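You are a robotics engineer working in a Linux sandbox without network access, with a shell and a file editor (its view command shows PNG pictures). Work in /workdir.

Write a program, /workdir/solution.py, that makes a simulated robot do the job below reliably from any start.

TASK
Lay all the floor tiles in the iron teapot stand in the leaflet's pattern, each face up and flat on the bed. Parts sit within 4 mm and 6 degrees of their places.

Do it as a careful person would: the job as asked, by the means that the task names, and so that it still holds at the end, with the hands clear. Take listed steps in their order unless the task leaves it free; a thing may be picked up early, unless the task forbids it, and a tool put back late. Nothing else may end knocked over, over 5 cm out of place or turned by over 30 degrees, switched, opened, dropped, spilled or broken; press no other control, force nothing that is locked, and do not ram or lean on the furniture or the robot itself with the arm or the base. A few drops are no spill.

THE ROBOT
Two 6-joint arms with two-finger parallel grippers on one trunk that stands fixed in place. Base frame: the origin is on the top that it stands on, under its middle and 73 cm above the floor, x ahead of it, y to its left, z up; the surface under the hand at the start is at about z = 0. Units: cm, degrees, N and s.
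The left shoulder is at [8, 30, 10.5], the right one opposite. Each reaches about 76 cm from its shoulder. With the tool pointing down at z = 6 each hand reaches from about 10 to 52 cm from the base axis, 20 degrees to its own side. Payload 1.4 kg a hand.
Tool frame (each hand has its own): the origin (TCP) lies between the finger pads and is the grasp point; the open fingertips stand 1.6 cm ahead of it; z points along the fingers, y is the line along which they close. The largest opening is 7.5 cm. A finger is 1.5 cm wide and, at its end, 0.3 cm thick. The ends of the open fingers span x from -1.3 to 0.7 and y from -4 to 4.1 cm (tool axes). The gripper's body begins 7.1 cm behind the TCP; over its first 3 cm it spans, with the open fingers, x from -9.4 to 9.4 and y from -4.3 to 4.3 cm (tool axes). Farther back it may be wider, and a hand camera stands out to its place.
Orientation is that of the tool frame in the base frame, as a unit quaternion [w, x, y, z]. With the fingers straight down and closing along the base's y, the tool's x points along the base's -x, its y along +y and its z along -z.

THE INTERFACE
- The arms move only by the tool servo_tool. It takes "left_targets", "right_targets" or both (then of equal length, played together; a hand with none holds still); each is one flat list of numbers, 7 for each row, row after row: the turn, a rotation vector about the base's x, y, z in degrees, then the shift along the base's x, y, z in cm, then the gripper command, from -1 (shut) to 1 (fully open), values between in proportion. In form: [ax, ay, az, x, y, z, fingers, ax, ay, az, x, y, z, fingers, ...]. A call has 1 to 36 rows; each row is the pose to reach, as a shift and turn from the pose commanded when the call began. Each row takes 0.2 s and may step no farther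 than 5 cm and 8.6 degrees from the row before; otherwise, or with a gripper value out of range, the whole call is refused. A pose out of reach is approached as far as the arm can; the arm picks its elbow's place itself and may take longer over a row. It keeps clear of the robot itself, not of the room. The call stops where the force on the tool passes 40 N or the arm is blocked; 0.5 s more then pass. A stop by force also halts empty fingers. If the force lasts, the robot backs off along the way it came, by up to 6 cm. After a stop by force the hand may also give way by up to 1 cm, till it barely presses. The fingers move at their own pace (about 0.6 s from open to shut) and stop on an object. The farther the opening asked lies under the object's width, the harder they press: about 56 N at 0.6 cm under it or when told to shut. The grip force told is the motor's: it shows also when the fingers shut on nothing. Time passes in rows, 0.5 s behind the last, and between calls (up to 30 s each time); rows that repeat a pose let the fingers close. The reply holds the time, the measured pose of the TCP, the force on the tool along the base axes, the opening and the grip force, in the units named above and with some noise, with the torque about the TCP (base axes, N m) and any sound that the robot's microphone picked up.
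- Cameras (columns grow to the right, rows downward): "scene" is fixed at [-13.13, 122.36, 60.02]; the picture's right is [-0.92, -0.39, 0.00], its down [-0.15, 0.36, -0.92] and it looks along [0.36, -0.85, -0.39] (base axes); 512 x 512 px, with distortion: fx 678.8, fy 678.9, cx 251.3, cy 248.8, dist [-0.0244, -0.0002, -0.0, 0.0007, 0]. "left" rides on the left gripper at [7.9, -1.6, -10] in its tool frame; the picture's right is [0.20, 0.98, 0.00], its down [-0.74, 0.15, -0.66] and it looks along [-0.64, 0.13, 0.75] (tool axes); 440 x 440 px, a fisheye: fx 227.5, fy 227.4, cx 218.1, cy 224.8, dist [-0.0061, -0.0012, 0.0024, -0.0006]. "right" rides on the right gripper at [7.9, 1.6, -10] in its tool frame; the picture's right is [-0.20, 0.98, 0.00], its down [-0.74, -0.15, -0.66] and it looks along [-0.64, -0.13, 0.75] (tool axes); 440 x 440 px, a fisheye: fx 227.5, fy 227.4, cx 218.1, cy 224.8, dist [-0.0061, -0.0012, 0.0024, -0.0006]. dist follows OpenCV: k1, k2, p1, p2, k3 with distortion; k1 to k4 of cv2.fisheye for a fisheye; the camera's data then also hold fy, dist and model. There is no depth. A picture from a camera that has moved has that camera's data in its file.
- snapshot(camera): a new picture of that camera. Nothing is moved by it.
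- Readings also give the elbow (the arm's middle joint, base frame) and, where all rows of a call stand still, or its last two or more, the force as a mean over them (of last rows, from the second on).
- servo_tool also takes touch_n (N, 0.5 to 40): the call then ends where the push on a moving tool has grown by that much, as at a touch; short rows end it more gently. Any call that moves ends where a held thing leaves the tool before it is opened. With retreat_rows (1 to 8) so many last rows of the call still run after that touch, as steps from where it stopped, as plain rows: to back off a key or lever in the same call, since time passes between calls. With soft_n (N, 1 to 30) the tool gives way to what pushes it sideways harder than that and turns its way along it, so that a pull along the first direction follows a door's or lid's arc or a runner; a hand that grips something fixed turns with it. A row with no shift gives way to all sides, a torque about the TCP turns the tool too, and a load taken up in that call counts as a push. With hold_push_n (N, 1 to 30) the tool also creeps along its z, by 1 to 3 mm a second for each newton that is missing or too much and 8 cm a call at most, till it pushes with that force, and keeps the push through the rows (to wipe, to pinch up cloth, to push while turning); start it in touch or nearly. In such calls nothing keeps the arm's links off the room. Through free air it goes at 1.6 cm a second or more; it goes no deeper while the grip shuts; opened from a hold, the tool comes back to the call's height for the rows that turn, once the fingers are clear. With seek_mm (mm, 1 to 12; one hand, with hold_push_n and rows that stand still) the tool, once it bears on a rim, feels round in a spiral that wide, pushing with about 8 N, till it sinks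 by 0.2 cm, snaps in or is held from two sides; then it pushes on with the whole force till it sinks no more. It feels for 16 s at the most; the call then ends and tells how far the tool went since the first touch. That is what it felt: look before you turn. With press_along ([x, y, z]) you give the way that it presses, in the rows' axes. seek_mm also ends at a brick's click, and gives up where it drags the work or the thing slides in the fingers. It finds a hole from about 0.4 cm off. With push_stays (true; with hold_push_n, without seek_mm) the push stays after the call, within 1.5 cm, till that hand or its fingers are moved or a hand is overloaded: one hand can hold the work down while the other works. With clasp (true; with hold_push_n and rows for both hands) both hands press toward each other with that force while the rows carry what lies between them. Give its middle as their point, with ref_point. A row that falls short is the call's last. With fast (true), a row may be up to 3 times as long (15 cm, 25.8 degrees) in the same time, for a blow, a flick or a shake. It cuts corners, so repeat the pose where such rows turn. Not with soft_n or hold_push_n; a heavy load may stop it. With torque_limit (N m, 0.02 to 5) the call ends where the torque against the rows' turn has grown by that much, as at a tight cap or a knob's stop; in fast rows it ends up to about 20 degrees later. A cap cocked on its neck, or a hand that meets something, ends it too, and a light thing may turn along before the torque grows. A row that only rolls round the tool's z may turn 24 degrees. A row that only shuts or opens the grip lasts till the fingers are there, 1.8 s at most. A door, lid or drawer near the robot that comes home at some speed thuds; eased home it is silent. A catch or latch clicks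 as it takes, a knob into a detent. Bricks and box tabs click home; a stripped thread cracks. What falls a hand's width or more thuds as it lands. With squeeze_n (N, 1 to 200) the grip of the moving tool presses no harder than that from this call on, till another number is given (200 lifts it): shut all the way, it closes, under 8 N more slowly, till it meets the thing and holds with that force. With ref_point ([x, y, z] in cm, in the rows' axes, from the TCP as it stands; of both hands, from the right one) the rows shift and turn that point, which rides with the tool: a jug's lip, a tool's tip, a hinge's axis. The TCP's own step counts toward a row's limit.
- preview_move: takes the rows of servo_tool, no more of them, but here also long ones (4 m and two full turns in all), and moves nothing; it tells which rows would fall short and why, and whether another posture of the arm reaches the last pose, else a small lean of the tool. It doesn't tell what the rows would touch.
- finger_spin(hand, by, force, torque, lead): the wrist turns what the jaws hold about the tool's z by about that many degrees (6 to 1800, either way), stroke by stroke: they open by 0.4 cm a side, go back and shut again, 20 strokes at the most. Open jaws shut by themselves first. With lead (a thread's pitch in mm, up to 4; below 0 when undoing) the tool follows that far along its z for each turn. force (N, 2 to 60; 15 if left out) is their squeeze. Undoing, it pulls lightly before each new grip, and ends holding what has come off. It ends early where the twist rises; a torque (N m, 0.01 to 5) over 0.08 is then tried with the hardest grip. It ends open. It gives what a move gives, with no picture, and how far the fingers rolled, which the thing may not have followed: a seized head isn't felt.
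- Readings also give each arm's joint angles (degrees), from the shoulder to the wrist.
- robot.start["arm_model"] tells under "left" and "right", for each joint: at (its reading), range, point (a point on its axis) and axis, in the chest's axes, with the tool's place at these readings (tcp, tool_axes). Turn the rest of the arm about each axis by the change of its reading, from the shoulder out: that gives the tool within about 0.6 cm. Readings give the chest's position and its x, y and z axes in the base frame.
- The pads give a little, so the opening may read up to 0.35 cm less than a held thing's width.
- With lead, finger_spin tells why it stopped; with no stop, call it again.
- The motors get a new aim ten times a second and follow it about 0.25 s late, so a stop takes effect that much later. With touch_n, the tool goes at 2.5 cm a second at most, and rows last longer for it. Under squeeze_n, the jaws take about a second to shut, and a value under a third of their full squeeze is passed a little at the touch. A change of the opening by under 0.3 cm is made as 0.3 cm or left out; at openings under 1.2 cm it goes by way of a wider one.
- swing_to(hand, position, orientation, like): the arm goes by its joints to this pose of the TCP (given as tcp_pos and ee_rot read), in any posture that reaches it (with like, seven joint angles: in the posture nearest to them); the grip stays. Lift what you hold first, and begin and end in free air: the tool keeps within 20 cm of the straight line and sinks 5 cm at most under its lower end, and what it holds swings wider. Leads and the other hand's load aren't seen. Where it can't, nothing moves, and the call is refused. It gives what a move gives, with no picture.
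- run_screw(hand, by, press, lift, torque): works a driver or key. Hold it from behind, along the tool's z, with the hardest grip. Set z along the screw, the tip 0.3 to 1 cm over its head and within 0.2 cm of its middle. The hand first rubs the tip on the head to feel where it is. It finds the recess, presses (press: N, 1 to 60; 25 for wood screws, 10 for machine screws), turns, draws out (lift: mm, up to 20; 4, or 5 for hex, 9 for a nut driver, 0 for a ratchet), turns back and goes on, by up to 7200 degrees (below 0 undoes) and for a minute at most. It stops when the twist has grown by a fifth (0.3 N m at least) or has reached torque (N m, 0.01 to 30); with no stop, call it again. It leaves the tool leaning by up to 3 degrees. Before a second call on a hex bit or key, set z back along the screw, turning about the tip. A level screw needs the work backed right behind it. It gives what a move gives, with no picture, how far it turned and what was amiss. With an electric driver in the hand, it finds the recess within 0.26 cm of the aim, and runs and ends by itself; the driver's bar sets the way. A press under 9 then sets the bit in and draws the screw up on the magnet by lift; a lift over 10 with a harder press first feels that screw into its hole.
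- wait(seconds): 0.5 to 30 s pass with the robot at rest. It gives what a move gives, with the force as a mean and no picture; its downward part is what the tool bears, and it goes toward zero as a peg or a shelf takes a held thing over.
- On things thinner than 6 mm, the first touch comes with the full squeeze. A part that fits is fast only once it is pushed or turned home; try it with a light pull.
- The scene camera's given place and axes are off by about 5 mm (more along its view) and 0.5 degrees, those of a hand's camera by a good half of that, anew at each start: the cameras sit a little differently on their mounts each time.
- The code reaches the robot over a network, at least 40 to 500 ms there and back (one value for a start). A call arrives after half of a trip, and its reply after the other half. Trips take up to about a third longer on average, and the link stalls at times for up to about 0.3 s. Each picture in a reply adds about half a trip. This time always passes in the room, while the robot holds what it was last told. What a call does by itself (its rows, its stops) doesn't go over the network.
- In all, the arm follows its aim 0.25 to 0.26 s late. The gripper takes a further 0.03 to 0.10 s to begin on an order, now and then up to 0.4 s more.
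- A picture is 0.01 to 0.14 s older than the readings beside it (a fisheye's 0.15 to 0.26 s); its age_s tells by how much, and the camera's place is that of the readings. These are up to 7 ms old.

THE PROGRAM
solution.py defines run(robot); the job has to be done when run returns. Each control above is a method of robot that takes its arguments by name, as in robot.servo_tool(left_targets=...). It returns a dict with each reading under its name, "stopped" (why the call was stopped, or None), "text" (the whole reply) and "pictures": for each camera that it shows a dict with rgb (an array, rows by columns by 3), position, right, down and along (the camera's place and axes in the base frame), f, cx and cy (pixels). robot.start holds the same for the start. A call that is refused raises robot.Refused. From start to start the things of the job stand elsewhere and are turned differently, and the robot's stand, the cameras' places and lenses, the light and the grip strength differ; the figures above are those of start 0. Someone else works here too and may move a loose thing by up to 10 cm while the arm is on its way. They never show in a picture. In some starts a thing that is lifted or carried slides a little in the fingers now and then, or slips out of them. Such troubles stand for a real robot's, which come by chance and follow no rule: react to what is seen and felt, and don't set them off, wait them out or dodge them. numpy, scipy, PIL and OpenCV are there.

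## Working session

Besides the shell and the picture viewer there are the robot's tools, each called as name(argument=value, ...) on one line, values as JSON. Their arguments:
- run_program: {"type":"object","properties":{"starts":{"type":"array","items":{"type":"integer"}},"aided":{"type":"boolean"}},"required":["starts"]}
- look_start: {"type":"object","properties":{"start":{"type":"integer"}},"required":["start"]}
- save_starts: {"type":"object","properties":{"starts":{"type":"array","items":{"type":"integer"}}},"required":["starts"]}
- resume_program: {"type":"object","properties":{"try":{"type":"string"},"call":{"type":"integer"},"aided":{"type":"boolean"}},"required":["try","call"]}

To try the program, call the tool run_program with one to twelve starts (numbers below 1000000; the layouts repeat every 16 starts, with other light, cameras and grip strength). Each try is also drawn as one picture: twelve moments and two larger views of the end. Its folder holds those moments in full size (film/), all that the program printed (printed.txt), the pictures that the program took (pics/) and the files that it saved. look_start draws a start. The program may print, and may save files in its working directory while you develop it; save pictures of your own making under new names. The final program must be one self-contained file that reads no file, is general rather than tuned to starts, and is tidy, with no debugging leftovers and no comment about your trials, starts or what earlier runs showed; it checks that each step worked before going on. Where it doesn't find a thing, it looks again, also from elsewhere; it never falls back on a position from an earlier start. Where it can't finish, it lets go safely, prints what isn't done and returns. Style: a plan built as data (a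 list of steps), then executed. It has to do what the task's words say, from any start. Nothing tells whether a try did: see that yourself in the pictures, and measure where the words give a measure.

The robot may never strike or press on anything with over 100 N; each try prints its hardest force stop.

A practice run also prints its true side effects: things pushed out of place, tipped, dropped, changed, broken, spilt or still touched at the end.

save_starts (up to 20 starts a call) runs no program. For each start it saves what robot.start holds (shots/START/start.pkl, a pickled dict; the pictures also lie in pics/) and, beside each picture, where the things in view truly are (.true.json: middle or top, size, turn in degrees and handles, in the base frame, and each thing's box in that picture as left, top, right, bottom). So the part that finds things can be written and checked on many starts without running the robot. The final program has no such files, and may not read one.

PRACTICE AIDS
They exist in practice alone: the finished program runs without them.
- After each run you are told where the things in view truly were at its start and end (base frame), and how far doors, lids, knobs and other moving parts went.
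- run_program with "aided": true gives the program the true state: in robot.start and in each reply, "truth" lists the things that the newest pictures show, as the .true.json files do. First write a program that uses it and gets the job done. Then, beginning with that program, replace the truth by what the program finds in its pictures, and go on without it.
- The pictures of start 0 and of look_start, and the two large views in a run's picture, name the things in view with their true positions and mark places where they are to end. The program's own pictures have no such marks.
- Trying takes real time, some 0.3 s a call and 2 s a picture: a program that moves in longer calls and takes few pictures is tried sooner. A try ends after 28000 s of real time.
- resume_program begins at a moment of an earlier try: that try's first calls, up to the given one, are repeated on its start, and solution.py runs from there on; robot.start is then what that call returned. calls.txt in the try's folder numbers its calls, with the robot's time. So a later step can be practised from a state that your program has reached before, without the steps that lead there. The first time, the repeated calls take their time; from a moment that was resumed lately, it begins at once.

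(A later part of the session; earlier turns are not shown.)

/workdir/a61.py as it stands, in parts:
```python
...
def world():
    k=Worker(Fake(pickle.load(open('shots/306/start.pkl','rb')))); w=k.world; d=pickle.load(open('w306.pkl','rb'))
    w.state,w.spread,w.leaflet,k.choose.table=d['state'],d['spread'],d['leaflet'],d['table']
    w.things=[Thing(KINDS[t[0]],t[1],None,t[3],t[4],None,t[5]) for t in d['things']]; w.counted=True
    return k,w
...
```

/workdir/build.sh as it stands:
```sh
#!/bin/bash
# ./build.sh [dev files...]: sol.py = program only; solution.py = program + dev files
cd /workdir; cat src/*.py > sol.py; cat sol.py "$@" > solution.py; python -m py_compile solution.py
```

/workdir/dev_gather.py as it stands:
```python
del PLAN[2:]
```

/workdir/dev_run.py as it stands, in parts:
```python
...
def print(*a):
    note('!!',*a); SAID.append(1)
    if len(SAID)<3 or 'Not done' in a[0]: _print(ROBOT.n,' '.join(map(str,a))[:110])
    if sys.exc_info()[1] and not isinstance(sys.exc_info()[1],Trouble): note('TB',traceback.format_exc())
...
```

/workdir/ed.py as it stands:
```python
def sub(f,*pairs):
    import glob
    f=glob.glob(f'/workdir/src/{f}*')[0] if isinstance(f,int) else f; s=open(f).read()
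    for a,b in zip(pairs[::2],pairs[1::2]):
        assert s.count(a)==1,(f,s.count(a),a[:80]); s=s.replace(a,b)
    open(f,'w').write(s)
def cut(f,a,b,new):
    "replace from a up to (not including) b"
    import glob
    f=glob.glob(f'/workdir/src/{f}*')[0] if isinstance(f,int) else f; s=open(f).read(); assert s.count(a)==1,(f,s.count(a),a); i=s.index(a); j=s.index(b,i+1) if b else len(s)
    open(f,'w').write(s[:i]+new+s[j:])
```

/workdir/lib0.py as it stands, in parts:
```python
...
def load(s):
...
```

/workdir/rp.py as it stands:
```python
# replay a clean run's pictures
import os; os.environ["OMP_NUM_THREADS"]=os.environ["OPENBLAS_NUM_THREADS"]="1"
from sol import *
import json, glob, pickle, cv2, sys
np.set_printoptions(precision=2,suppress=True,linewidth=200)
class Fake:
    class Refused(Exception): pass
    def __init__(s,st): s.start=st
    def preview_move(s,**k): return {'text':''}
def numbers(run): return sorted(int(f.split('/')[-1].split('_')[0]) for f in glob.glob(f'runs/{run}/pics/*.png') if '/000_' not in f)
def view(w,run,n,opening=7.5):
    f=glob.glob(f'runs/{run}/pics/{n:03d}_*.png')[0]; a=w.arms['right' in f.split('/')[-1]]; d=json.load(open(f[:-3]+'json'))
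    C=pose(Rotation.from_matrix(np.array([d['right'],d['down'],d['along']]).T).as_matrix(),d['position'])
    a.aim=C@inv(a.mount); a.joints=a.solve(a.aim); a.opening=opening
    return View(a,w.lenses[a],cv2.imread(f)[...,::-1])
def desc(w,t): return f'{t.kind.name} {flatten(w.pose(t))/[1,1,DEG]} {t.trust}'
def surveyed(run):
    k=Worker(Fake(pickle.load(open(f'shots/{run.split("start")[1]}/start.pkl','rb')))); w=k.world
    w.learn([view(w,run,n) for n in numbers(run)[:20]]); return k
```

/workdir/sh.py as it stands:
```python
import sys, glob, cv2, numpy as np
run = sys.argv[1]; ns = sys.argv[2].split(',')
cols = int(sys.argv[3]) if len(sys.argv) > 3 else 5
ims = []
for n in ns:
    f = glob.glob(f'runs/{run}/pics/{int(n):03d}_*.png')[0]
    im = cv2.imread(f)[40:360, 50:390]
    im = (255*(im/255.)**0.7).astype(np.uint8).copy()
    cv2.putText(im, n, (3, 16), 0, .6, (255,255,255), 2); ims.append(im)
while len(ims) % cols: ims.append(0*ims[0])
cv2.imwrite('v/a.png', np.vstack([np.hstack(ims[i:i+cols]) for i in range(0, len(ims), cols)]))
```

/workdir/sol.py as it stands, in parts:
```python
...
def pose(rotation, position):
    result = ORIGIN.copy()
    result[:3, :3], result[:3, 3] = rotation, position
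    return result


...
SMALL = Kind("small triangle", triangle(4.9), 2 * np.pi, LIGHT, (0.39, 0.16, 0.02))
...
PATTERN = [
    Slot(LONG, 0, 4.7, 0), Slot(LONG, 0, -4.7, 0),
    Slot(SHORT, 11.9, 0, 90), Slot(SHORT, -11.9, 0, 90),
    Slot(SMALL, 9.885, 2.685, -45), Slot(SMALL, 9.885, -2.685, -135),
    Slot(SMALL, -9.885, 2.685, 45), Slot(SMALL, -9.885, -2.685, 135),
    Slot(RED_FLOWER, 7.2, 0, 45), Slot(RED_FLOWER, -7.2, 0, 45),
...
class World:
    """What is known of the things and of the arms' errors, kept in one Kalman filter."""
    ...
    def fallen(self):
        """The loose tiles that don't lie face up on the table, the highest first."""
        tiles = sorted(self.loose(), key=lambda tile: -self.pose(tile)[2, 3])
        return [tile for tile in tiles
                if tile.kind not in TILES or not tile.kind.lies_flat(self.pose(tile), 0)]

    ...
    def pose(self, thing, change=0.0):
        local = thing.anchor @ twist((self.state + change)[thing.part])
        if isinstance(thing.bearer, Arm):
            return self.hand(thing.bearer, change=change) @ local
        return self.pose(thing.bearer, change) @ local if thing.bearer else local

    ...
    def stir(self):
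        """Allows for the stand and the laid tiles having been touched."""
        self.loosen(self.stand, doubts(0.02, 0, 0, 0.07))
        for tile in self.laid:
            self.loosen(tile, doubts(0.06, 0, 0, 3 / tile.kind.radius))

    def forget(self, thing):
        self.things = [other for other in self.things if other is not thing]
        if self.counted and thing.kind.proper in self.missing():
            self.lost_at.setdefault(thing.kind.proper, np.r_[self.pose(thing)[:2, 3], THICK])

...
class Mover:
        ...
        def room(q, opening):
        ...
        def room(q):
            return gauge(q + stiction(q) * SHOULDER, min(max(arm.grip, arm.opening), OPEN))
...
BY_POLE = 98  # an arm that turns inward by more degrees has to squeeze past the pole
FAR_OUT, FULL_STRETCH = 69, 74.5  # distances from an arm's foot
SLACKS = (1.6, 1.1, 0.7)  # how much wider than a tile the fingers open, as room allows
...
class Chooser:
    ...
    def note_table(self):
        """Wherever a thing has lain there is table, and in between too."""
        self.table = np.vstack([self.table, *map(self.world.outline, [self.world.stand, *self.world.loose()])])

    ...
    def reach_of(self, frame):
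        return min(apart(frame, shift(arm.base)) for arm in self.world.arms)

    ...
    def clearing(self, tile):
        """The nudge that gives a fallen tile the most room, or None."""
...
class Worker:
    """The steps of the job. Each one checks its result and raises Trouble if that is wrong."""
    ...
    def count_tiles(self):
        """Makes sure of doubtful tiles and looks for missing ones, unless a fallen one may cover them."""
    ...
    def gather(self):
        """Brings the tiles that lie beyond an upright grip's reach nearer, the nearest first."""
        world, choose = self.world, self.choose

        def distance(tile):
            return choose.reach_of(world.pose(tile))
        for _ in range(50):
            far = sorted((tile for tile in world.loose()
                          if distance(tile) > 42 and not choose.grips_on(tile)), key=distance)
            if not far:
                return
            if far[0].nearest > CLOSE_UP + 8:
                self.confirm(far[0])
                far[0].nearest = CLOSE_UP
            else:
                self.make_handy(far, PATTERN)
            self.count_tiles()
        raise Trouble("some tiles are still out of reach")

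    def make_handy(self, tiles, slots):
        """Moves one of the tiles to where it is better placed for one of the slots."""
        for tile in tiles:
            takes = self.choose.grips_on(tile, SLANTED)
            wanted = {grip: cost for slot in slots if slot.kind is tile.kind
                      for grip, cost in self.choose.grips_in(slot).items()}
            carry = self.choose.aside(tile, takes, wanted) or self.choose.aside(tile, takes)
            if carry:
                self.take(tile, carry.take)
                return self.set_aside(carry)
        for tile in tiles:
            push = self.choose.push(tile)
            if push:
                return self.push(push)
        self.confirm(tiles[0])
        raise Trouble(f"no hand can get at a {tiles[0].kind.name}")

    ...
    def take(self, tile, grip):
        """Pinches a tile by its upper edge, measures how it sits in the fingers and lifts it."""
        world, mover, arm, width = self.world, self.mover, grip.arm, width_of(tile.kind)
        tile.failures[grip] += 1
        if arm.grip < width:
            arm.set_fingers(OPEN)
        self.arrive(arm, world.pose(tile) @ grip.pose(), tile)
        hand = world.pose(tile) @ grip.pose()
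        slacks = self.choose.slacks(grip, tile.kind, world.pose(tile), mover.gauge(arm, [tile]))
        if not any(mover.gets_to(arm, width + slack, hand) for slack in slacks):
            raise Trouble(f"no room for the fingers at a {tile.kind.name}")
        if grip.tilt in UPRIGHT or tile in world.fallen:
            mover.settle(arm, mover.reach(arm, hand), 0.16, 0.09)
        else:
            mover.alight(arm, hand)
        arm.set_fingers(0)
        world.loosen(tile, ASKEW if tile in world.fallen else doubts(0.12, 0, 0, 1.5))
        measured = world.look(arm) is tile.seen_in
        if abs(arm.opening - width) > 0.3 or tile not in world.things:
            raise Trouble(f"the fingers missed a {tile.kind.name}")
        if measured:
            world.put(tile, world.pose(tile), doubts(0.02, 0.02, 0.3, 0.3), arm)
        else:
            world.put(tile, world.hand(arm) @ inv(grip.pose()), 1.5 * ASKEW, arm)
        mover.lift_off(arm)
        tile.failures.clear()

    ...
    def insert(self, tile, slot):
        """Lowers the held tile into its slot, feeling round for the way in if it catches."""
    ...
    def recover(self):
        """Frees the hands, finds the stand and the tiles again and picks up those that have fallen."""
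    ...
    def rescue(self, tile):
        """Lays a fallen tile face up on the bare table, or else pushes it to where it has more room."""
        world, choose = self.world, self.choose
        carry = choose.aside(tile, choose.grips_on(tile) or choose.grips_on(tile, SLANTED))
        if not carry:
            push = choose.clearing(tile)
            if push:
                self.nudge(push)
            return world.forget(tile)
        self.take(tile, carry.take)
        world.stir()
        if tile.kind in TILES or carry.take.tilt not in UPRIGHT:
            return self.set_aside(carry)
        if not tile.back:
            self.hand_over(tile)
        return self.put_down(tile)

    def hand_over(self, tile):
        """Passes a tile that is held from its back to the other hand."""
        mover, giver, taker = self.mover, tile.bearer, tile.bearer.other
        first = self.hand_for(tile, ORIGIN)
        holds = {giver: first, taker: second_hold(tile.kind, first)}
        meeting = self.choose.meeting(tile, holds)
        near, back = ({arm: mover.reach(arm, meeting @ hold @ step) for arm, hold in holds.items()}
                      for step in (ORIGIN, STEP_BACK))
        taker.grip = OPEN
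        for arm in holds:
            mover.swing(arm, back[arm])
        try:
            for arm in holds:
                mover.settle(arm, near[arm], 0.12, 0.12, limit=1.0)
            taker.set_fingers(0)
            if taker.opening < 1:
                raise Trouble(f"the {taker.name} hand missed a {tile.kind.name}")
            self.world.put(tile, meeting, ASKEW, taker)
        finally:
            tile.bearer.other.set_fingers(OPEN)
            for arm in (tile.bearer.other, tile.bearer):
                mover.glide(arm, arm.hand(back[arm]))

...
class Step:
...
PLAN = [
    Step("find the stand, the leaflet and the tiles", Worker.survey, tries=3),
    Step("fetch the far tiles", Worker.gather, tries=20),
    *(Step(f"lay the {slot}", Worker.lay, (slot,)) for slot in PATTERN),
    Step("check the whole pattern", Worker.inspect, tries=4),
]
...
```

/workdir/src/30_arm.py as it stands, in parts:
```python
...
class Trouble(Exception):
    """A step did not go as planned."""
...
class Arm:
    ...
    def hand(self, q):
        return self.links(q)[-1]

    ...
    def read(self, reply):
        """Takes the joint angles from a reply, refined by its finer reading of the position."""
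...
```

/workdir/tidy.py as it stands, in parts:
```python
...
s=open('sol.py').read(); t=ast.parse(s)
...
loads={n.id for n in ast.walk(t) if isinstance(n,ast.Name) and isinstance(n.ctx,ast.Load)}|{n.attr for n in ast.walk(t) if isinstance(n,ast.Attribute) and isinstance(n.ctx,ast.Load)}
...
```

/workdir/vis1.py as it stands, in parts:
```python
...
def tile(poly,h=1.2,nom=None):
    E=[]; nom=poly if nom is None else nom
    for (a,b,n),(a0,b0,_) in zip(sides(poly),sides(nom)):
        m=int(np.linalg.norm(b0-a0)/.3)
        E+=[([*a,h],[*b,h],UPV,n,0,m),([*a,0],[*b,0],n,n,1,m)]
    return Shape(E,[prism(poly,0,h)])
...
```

```bash
cd /workdir && python3 - <<'E'
from ed import *
sub(70,'FAR_OUT, FULL_STRETCH = 69, 74.5  #','EASY_REACH, FAR_OUT, FULL_STRETCH = 42, 69, 74.5  #')
sub(80,'''if distance(tile) > 42 and not''','''if distance(tile) > EASY_REACH and not''',
'''                self.make_handy(far, PATTERN)
            self.count_tiles()
''','''                self.make_handy(far, PATTERN)
            self.count_tiles()
            if world.fallen:
                raise Trouble(f"a {world.fallen[0].kind.proper.name} has tipped")
''',
'''or tile not in world.things:
            raise Trouble(f"the fingers missed''','''or tile not in world.things:
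            if tile in world.fallen and not measured:
                world.forget(tile)
            raise Trouble(f"the fingers missed''',
'''or else pushes it to where it has more room."""''','''or else makes it easier to get at."""''',
'''        if not carry:
            push = choose.clearing(tile)
            if push:
                self.nudge(push)
            return world.forget(tile)
''','''        if not carry:
            self.dislodge(tile)
            return world.forget(tile)
''',
'''    def hand_over(self, tile):''','''    def dislodge(self, tile):
        """Pushes a fallen tile nearer if it is far out, or else to where it has more room."""
        choose = self.choose
        nudge, far = choose.clearing(tile), choose.reach_of(self.world.pose(tile)) > EASY_REACH
        push = (far or not nudge) and choose.push(tile)
        if push:
            self.push(push)
        elif nudge:
            self.nudge(nudge)

    def hand_over(self, tile):''')
E
cat > mkres2.py <<'E'
# dev_state.py: resume a clean run of start S with a fresh survey and a lost small triangle
import pickle,base64,zlib,sys
st=pickle.load(open(f'shots/{sys.argv[1]}/start.pkl','rb')); st['pictures'].pop('scene'); st.pop('truth',0)
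b=base64.b64encode(zlib.compress(pickle.dumps(st))).decode()
open('dev_state.py','w').write(f'''
import base64,zlib
START0=pickle.loads(zlib.decompress(base64.b64decode("{b}")))
_init=Worker.__init__
def _resumed(k,robot):
    now=robot.start; robot.start=START0; robot.log[0]=('start',{{}},START0,None); _init(k,robot)
    for a in k.world.arms: a.read(now); a.aim=a.hand(a.joints)
Worker.__init__=_resumed
_learn=World.learn
def _learned(w,views):
    _learn(w,views); w.lost_at[SMALL]=np.array([58,27,1.2])
World.learn=_learned
def _counted(k): k.world.counted=True; k.choose.note_table(); k.recover()
PLAN.insert(1,Step('counted',_counted))
''')
E
python3 mkres2.py 306; sed -n '381,384p;464,467p' runs/042_start306/calls.txt; ./build.sh dev_log.py dev_run.py dev_gather.py dev_state.py; python3 tidy.py; python3 -c "import solution; print([s.what for s in solution.PLAN])"
```

```text
381 822.0 s servo_tool
382 822.1 s snapshot
383 826.8 s servo_tool
384 826.9 s preview_move
464 1025.9 s snapshot
465 1026.4 s preview_move
466 1029.2 s servo_tool
467 1029.3 s snapshot
never read ['_', '__init__', '__post_init__', '__str__', 'run']
undefined []
long [] 115
blank3 [] trail 0
['find the stand, the leaflet and the tiles', 'counted', 'fetch the far tiles']
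```

```bash
cd /workdir && python3 - <<'E'
import glob
run='042_start306'
N=sorted(int(f.split('/')[-1].split('_')[0]) for f in glob.glob(f'runs/{run}/pics/*.png') if '/000_' not in f)
S=[l.split() for l in open(f'runs/{run}/calls.txt') if 'snapshot' in l]
print(len(N),len(S),[(n,S[N.index(n)][:2]) for n in (357,367,384,467)])
E
```

```text
543 543 [(357, ['314', '662.8']), (367, ['324', '684.6']), (384, ['340', '712.2']), (467, ['418', '928.2'])]
```

resume_program(try="042_start306", call=417)

```text
start 306: the program ran to its end; ended at 1530 s after 275 calls; force stops 0; side effects: none; picture: runs/044_start306/film.png
truly, at the start (base frame, cm): iron teapot stand middle [42.0, 17.2, 1.1], turned -134.0 degrees; long border tile middle [55.2, 15.5, 0.6], turned -135.0 degrees; long border tile middle [32.0, 22.4, 0.6], turned 44.0 degrees; short border tile middle [44.2, 40.3, 0.6], turned -42.0 degrees; short border tile middle [28.7, -21.6, 0.6], turned -156.0 degrees; small triangle tile middle [59.3, 37.5, 0.6], turned 122.0 degrees; small triangle tile middle [79.0, 23.8, 0.6], turned 122.0 degrees; small triangle tile middle [18.0, -21.3, 0.6], turned 29.0 degrees; small triangle tile middle [17.2, 1.6, 0.6], turned -150.0 degrees; large triangle tile middle [49.4, 60.0, 0.6], turned 17.0 degrees; large triangle tile middle [34.0, 47.0, 0.6], turned 15.0 degrees; large triangle tile middle [18.3, 25.6, 0.6], turned 147.0 degrees; large triangle tile middle [0.1, 15.1, 0.6], turned 72.0 degrees; flower tile middle [77.4, 42.2, 0.6], turned 115.0 degrees; flower tile middle [22.6, -5.1, 0.6], turned -62.0 degrees; flower tile middle [70.2, 35.7, 0.6], turned 119.0 degrees
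truly, at the end (base frame, cm): iron teapot stand middle [42.0, 17.2, 1.1], turned -134.0 degrees; long border tile middle [25.7, 3.1, 0.6], turned 142.0 degrees; long border tile middle [32.0, 22.4, 0.6], turned 44.0 degrees; short border tile middle [44.2, 40.3, 0.6], turned -42.0 degrees; short border tile middle [28.7, -21.6, 0.6], turned -156.0 degrees; small triangle tile middle [40.5, 35.4, 0.6], turned 93.0 degrees; small triangle tile middle [51.7, 34.7, 0.6], turned 94.0 degrees; small triangle tile middle [18.0, -21.3, 0.6], turned 29.0 degrees; small triangle tile middle [17.2, 1.6, 0.6], turned -150.0 degrees; large triangle tile middle [34.0, 47.0, 0.6], turned 15.0 degrees; large triangle tile middle [18.3, 25.6, 0.6], turned 147.0 degrees; large triangle tile middle [0.1, 15.1, 0.6], turned 72.0 degrees; flower tile middle [27.9, 40.4, 0.6], turned 51.0 degrees; flower tile middle [22.6, -5.1, 0.6], turned -62.0 degrees; flower tile middle [33.2, 32.7, 0.6], turned 175.0 degrees
128 fetch the far tiles: a small triangle isn't to be seen where it lay
144 fetch the far tiles: a small triangle isn't to be seen where it lay
real 530 cpu 239
```

```bash
cd /workdir && cut -c1-190 runs/044_start306/trace.txt; ls runs/044_start306/pics/*.png | sed 's/.*\///' | sort -n | tr '\n' ' ' | sed 's/_left.png/L/g; s/_right.png/R/g'
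```

```text
  48   learn 16 leaflet True stand [40.94 16.78 45.65]20; red flower [27.16 40.11 50.37]9; large triangle [33.33 46.72 14.  ]7; long border [31.11 22.06 43.6 ]10; large triangle [ 17.34  25.
  48 search_near [58.  27.   1.2]
  63   best_pose small triangle merit 0.69 [  58.29   27.25 -114.49] z 0.75 tilt 41
  63   best_pose small triangle on its face merit 0.40 [ 58.14  26.78 -94.98] z 0.01 tilt 0
  63   best_pose small triangle on its edge merit 0.99 [58.19 27.39 85.94] z -0.07 tilt 0
  63   best_pose small triangle on its edge merit 0.89 [58.31 27.88 76.46] z 0.00 tilt 11
  63   enter small triangle on its edge [58.19 27.38 85.94] z -0.1 tilt 0 back 1 0.007 0.030
  66   find_stand stand [40.95 16.84 45.68]
  68 rescue small triangle on its edge [58.15 27.34 86.63]
  70 push small triangle on its edge [58.15 27.34 86.63] left tilt 20 [-3.54  3.54  0.  ]
  80   sink []
  85 confirm small triangle on its edge [55.37 30.22 86.52]
  92   confirm GONE
  92 search_near [58.  27.   1.2]
 111 push small triangle [54.6  28.68 86.15] left tilt 20 [-3.54  3.54  0.  ]
 119   sink []
 125 push small triangle [51.99 29.97 94.17] left tilt 20 [-1.91  4.62  0.  ]
 128 !! fetch the far tiles: a small triangle isn't to be seen where it lay
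 134   find_stand stand [40.96 16.79 45.59]
 134 confirm small triangle [52.02 29.96 94.03]
 137   confirm small triangle [52.06 29.95 94.06]
 141 push small triangle [52.06 29.95 94.06] left tilt 35 [-1.91  4.62  0.  ]
 144 !! fetch the far tiles: a small triangle isn't to be seen where it lay
 148   find_stand stand [40.96 16.79 45.57]
 148 confirm small triangle [52.07 29.95 94.06]
 151   confirm small triangle [52.09 29.95 94.11]
 155 push small triangle [52.09 29.95 94.11] left tilt 20 [-1.91  4.62  0.  ]
 163   sink []
 169 push small triangle [51.72 30.12 93.29] left tilt 35 [-1.91  4.62  0.  ]
 172 !! fetch the far tiles: a small triangle isn't to be seen where it lay
 176   find_stand stand [40.95 16.8  45.58]
 176 search_near [51.72 30.11  1.2 ]
 191   best_pose small triangle merit 0.88 [  52.15   30.14 -139.23] z 0.14 tilt 17
 191   best_pose small triangle on its face merit 0.16 [51.71 31.62 49.08] z 0.00 tilt 0
 191   best_pose small triangle on its edge merit 0.62 [51.77 30.76 37.72] z -0.01 tilt 0
 191   best_pose small triangle on its edge merit 0.79 [52.38 31.09 43.05] z -0.04 tilt 0
 191   enter small triangle [  52.15   30.14 -139.23] z 0.1 tilt 17
 193 rescue small triangle [  52.15   30.14 -139.23]
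 195 push small triangle [  52.15   30.14 -139.23] left tilt 20 [-1.91  4.62  0.  ]
 203   sink []
 208 search_near [51.72 30.11  1.2 ]
 228 push long border [61.42 15.48 43.78] left tilt 35 [-3.54  3.54  0.  ]
 237   sink []
 242 take long border [58.7  17.81 51.93] left 0 43
 252   sink []
 257   take [-0.  0. -0.  0. -0.  0.] open 2.07
 257 set_aside [ 24.82   2.5  141.93]
 264   sink ['[-21.56  -2.82  -1.44   0.22 -83.87] lag [-0.14  1.52 -0.77 -0.15  0.19 -0.08]']
 270 confirm long border [ 24.53   2.77 -38.25]
 273   confirm long border [ 24.53   2.83 -38.26]
 273   let_go 
476L 478L 480L 482L 484L 486L 488L 490L 492L 494L 497R 499R 501R 503R 506R 508R 510R 512R 514R 516R 520L 524L 527L 530L 533L 536L 544L 556L 560L 563L 566L 569L 572L 575L 578L 586L 596L 600L 606L 609L 617L 621L 624L 631L 642L 646L 650L 653L 656L 659L 662L 665L 673L 683L 687L 690L 693L 696L 699L 707L 718L 722L 731L 736L 747L 750L 
```

```bash
cd /workdir && python3 sh.py 044_start306 544,556,560,586,596,600,609,617,624,631,642,646,653,656,659,662,673,683,687,690
```

```text
(no output)
```

View /workdir/v/a.png

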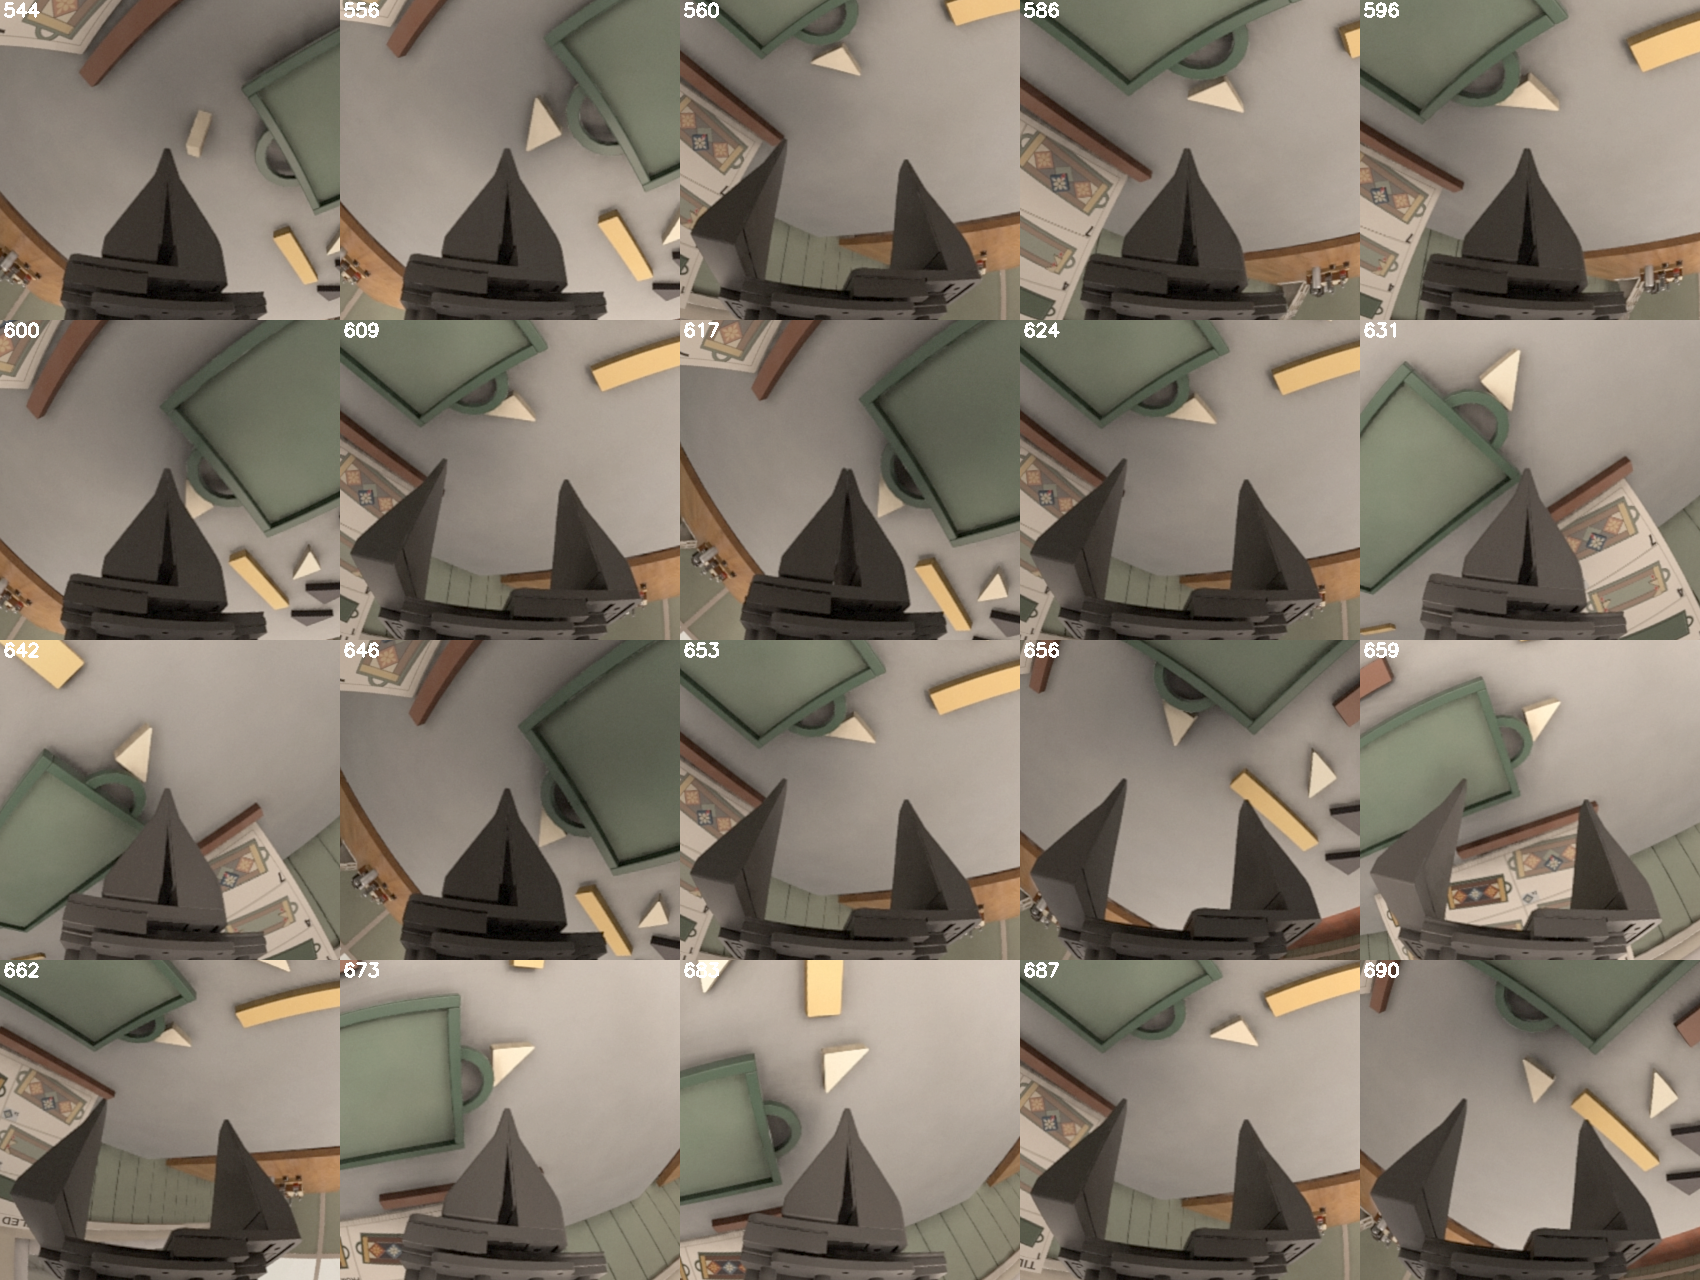

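```bash
cd /workdir && python3 - <<'E'
from ed import *
sub(80,'''        self.take(tile, carry.take)
        world.stir()
''','''        self.take(tile, carry.take)
        world.lost_at.pop(tile.kind.proper, None)
        world.stir()
''',
'''        choose = self.choose
        nudge, far = choose.clearing(tile), choose.reach_of(self.world.pose(tile)) > EASY_REACH
        push = (far or not nudge) and choose.push(tile)
        if push:
''','''        world, choose = self.world, self.choose
        nudge, far = choose.clearing(tile), choose.reach_of(world.pose(tile)) > EASY_REACH
        push = (far or not nudge) and choose.push(tile)
        if push:
            world.lost_at.pop(tile.kind.proper, None)
''')
E
./build.sh; python3 tidy.py; diff -r src_042 src; cmp sol.py solution.py; rm -rf src_045; cp -r src src_045
```

```text
never read ['_', '__init__', '__post_init__', '__str__', 'run']
undefined []
long [] 115
blank3 [] trail 0
diff -r src_042/70_choices.py src/70_choices.py
7c7
< FAR_OUT, FULL_STRETCH = 69, 74.5  # distances from an arm's foot
---
> EASY_REACH, FAR_OUT, FULL_STRETCH = 42, 69, 74.5  # distances from an arm's foot
diff -r src_042/80_skills.py src/80_skills.py
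114c114
<                           if distance(tile) > 42 and not choose.grips_on(tile)), key=distance)
---
>                           if distance(tile) > EASY_REACH and not choose.grips_on(tile)), key=distance)
122a123,124
>             if world.fallen:
>                 raise Trouble(f"a {world.fallen[0].kind.proper.name} has tipped")
209a212,213
>             if tile in world.fallen and not measured:
>                 world.forget(tile)
437c441
<         """Lays a fallen tile face up on the bare table, or else pushes it to where it has more room."""
---
>         """Lays a fallen tile face up on the bare table, or else makes it easier to get at."""
441,443c445
<             push = choose.clearing(tile)
<             if push:
<                 self.nudge(push)
---
>             self.dislodge(tile)
445a448
>         world.lost_at.pop(tile.kind.proper, None)
451a455,465
> 
>     def dislodge(self, tile):
>         """Pushes a fallen tile nearer if it is far out, or else to where it has more room."""
>         world, choose = self.world, self.choose
>         nudge, far = choose.clearing(tile), choose.reach_of(world.pose(tile)) > EASY_REACH
>         push = (far or not nudge) and choose.push(tile)
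>         if push:
>             world.lost_at.pop(tile.kind.proper, None)
>             self.push(push)
>         elif nudge:
>             self.nudge(nudge)
```

save_starts(starts=[321,337])

```text
shots/321: start.pkl, pics/000_scene.true.json, pics/000_right.true.json, pics/000_left.true.json
shots/337: start.pkl, pics/000_scene.true.json, pics/000_right.true.json, pics/000_left.true.json
```

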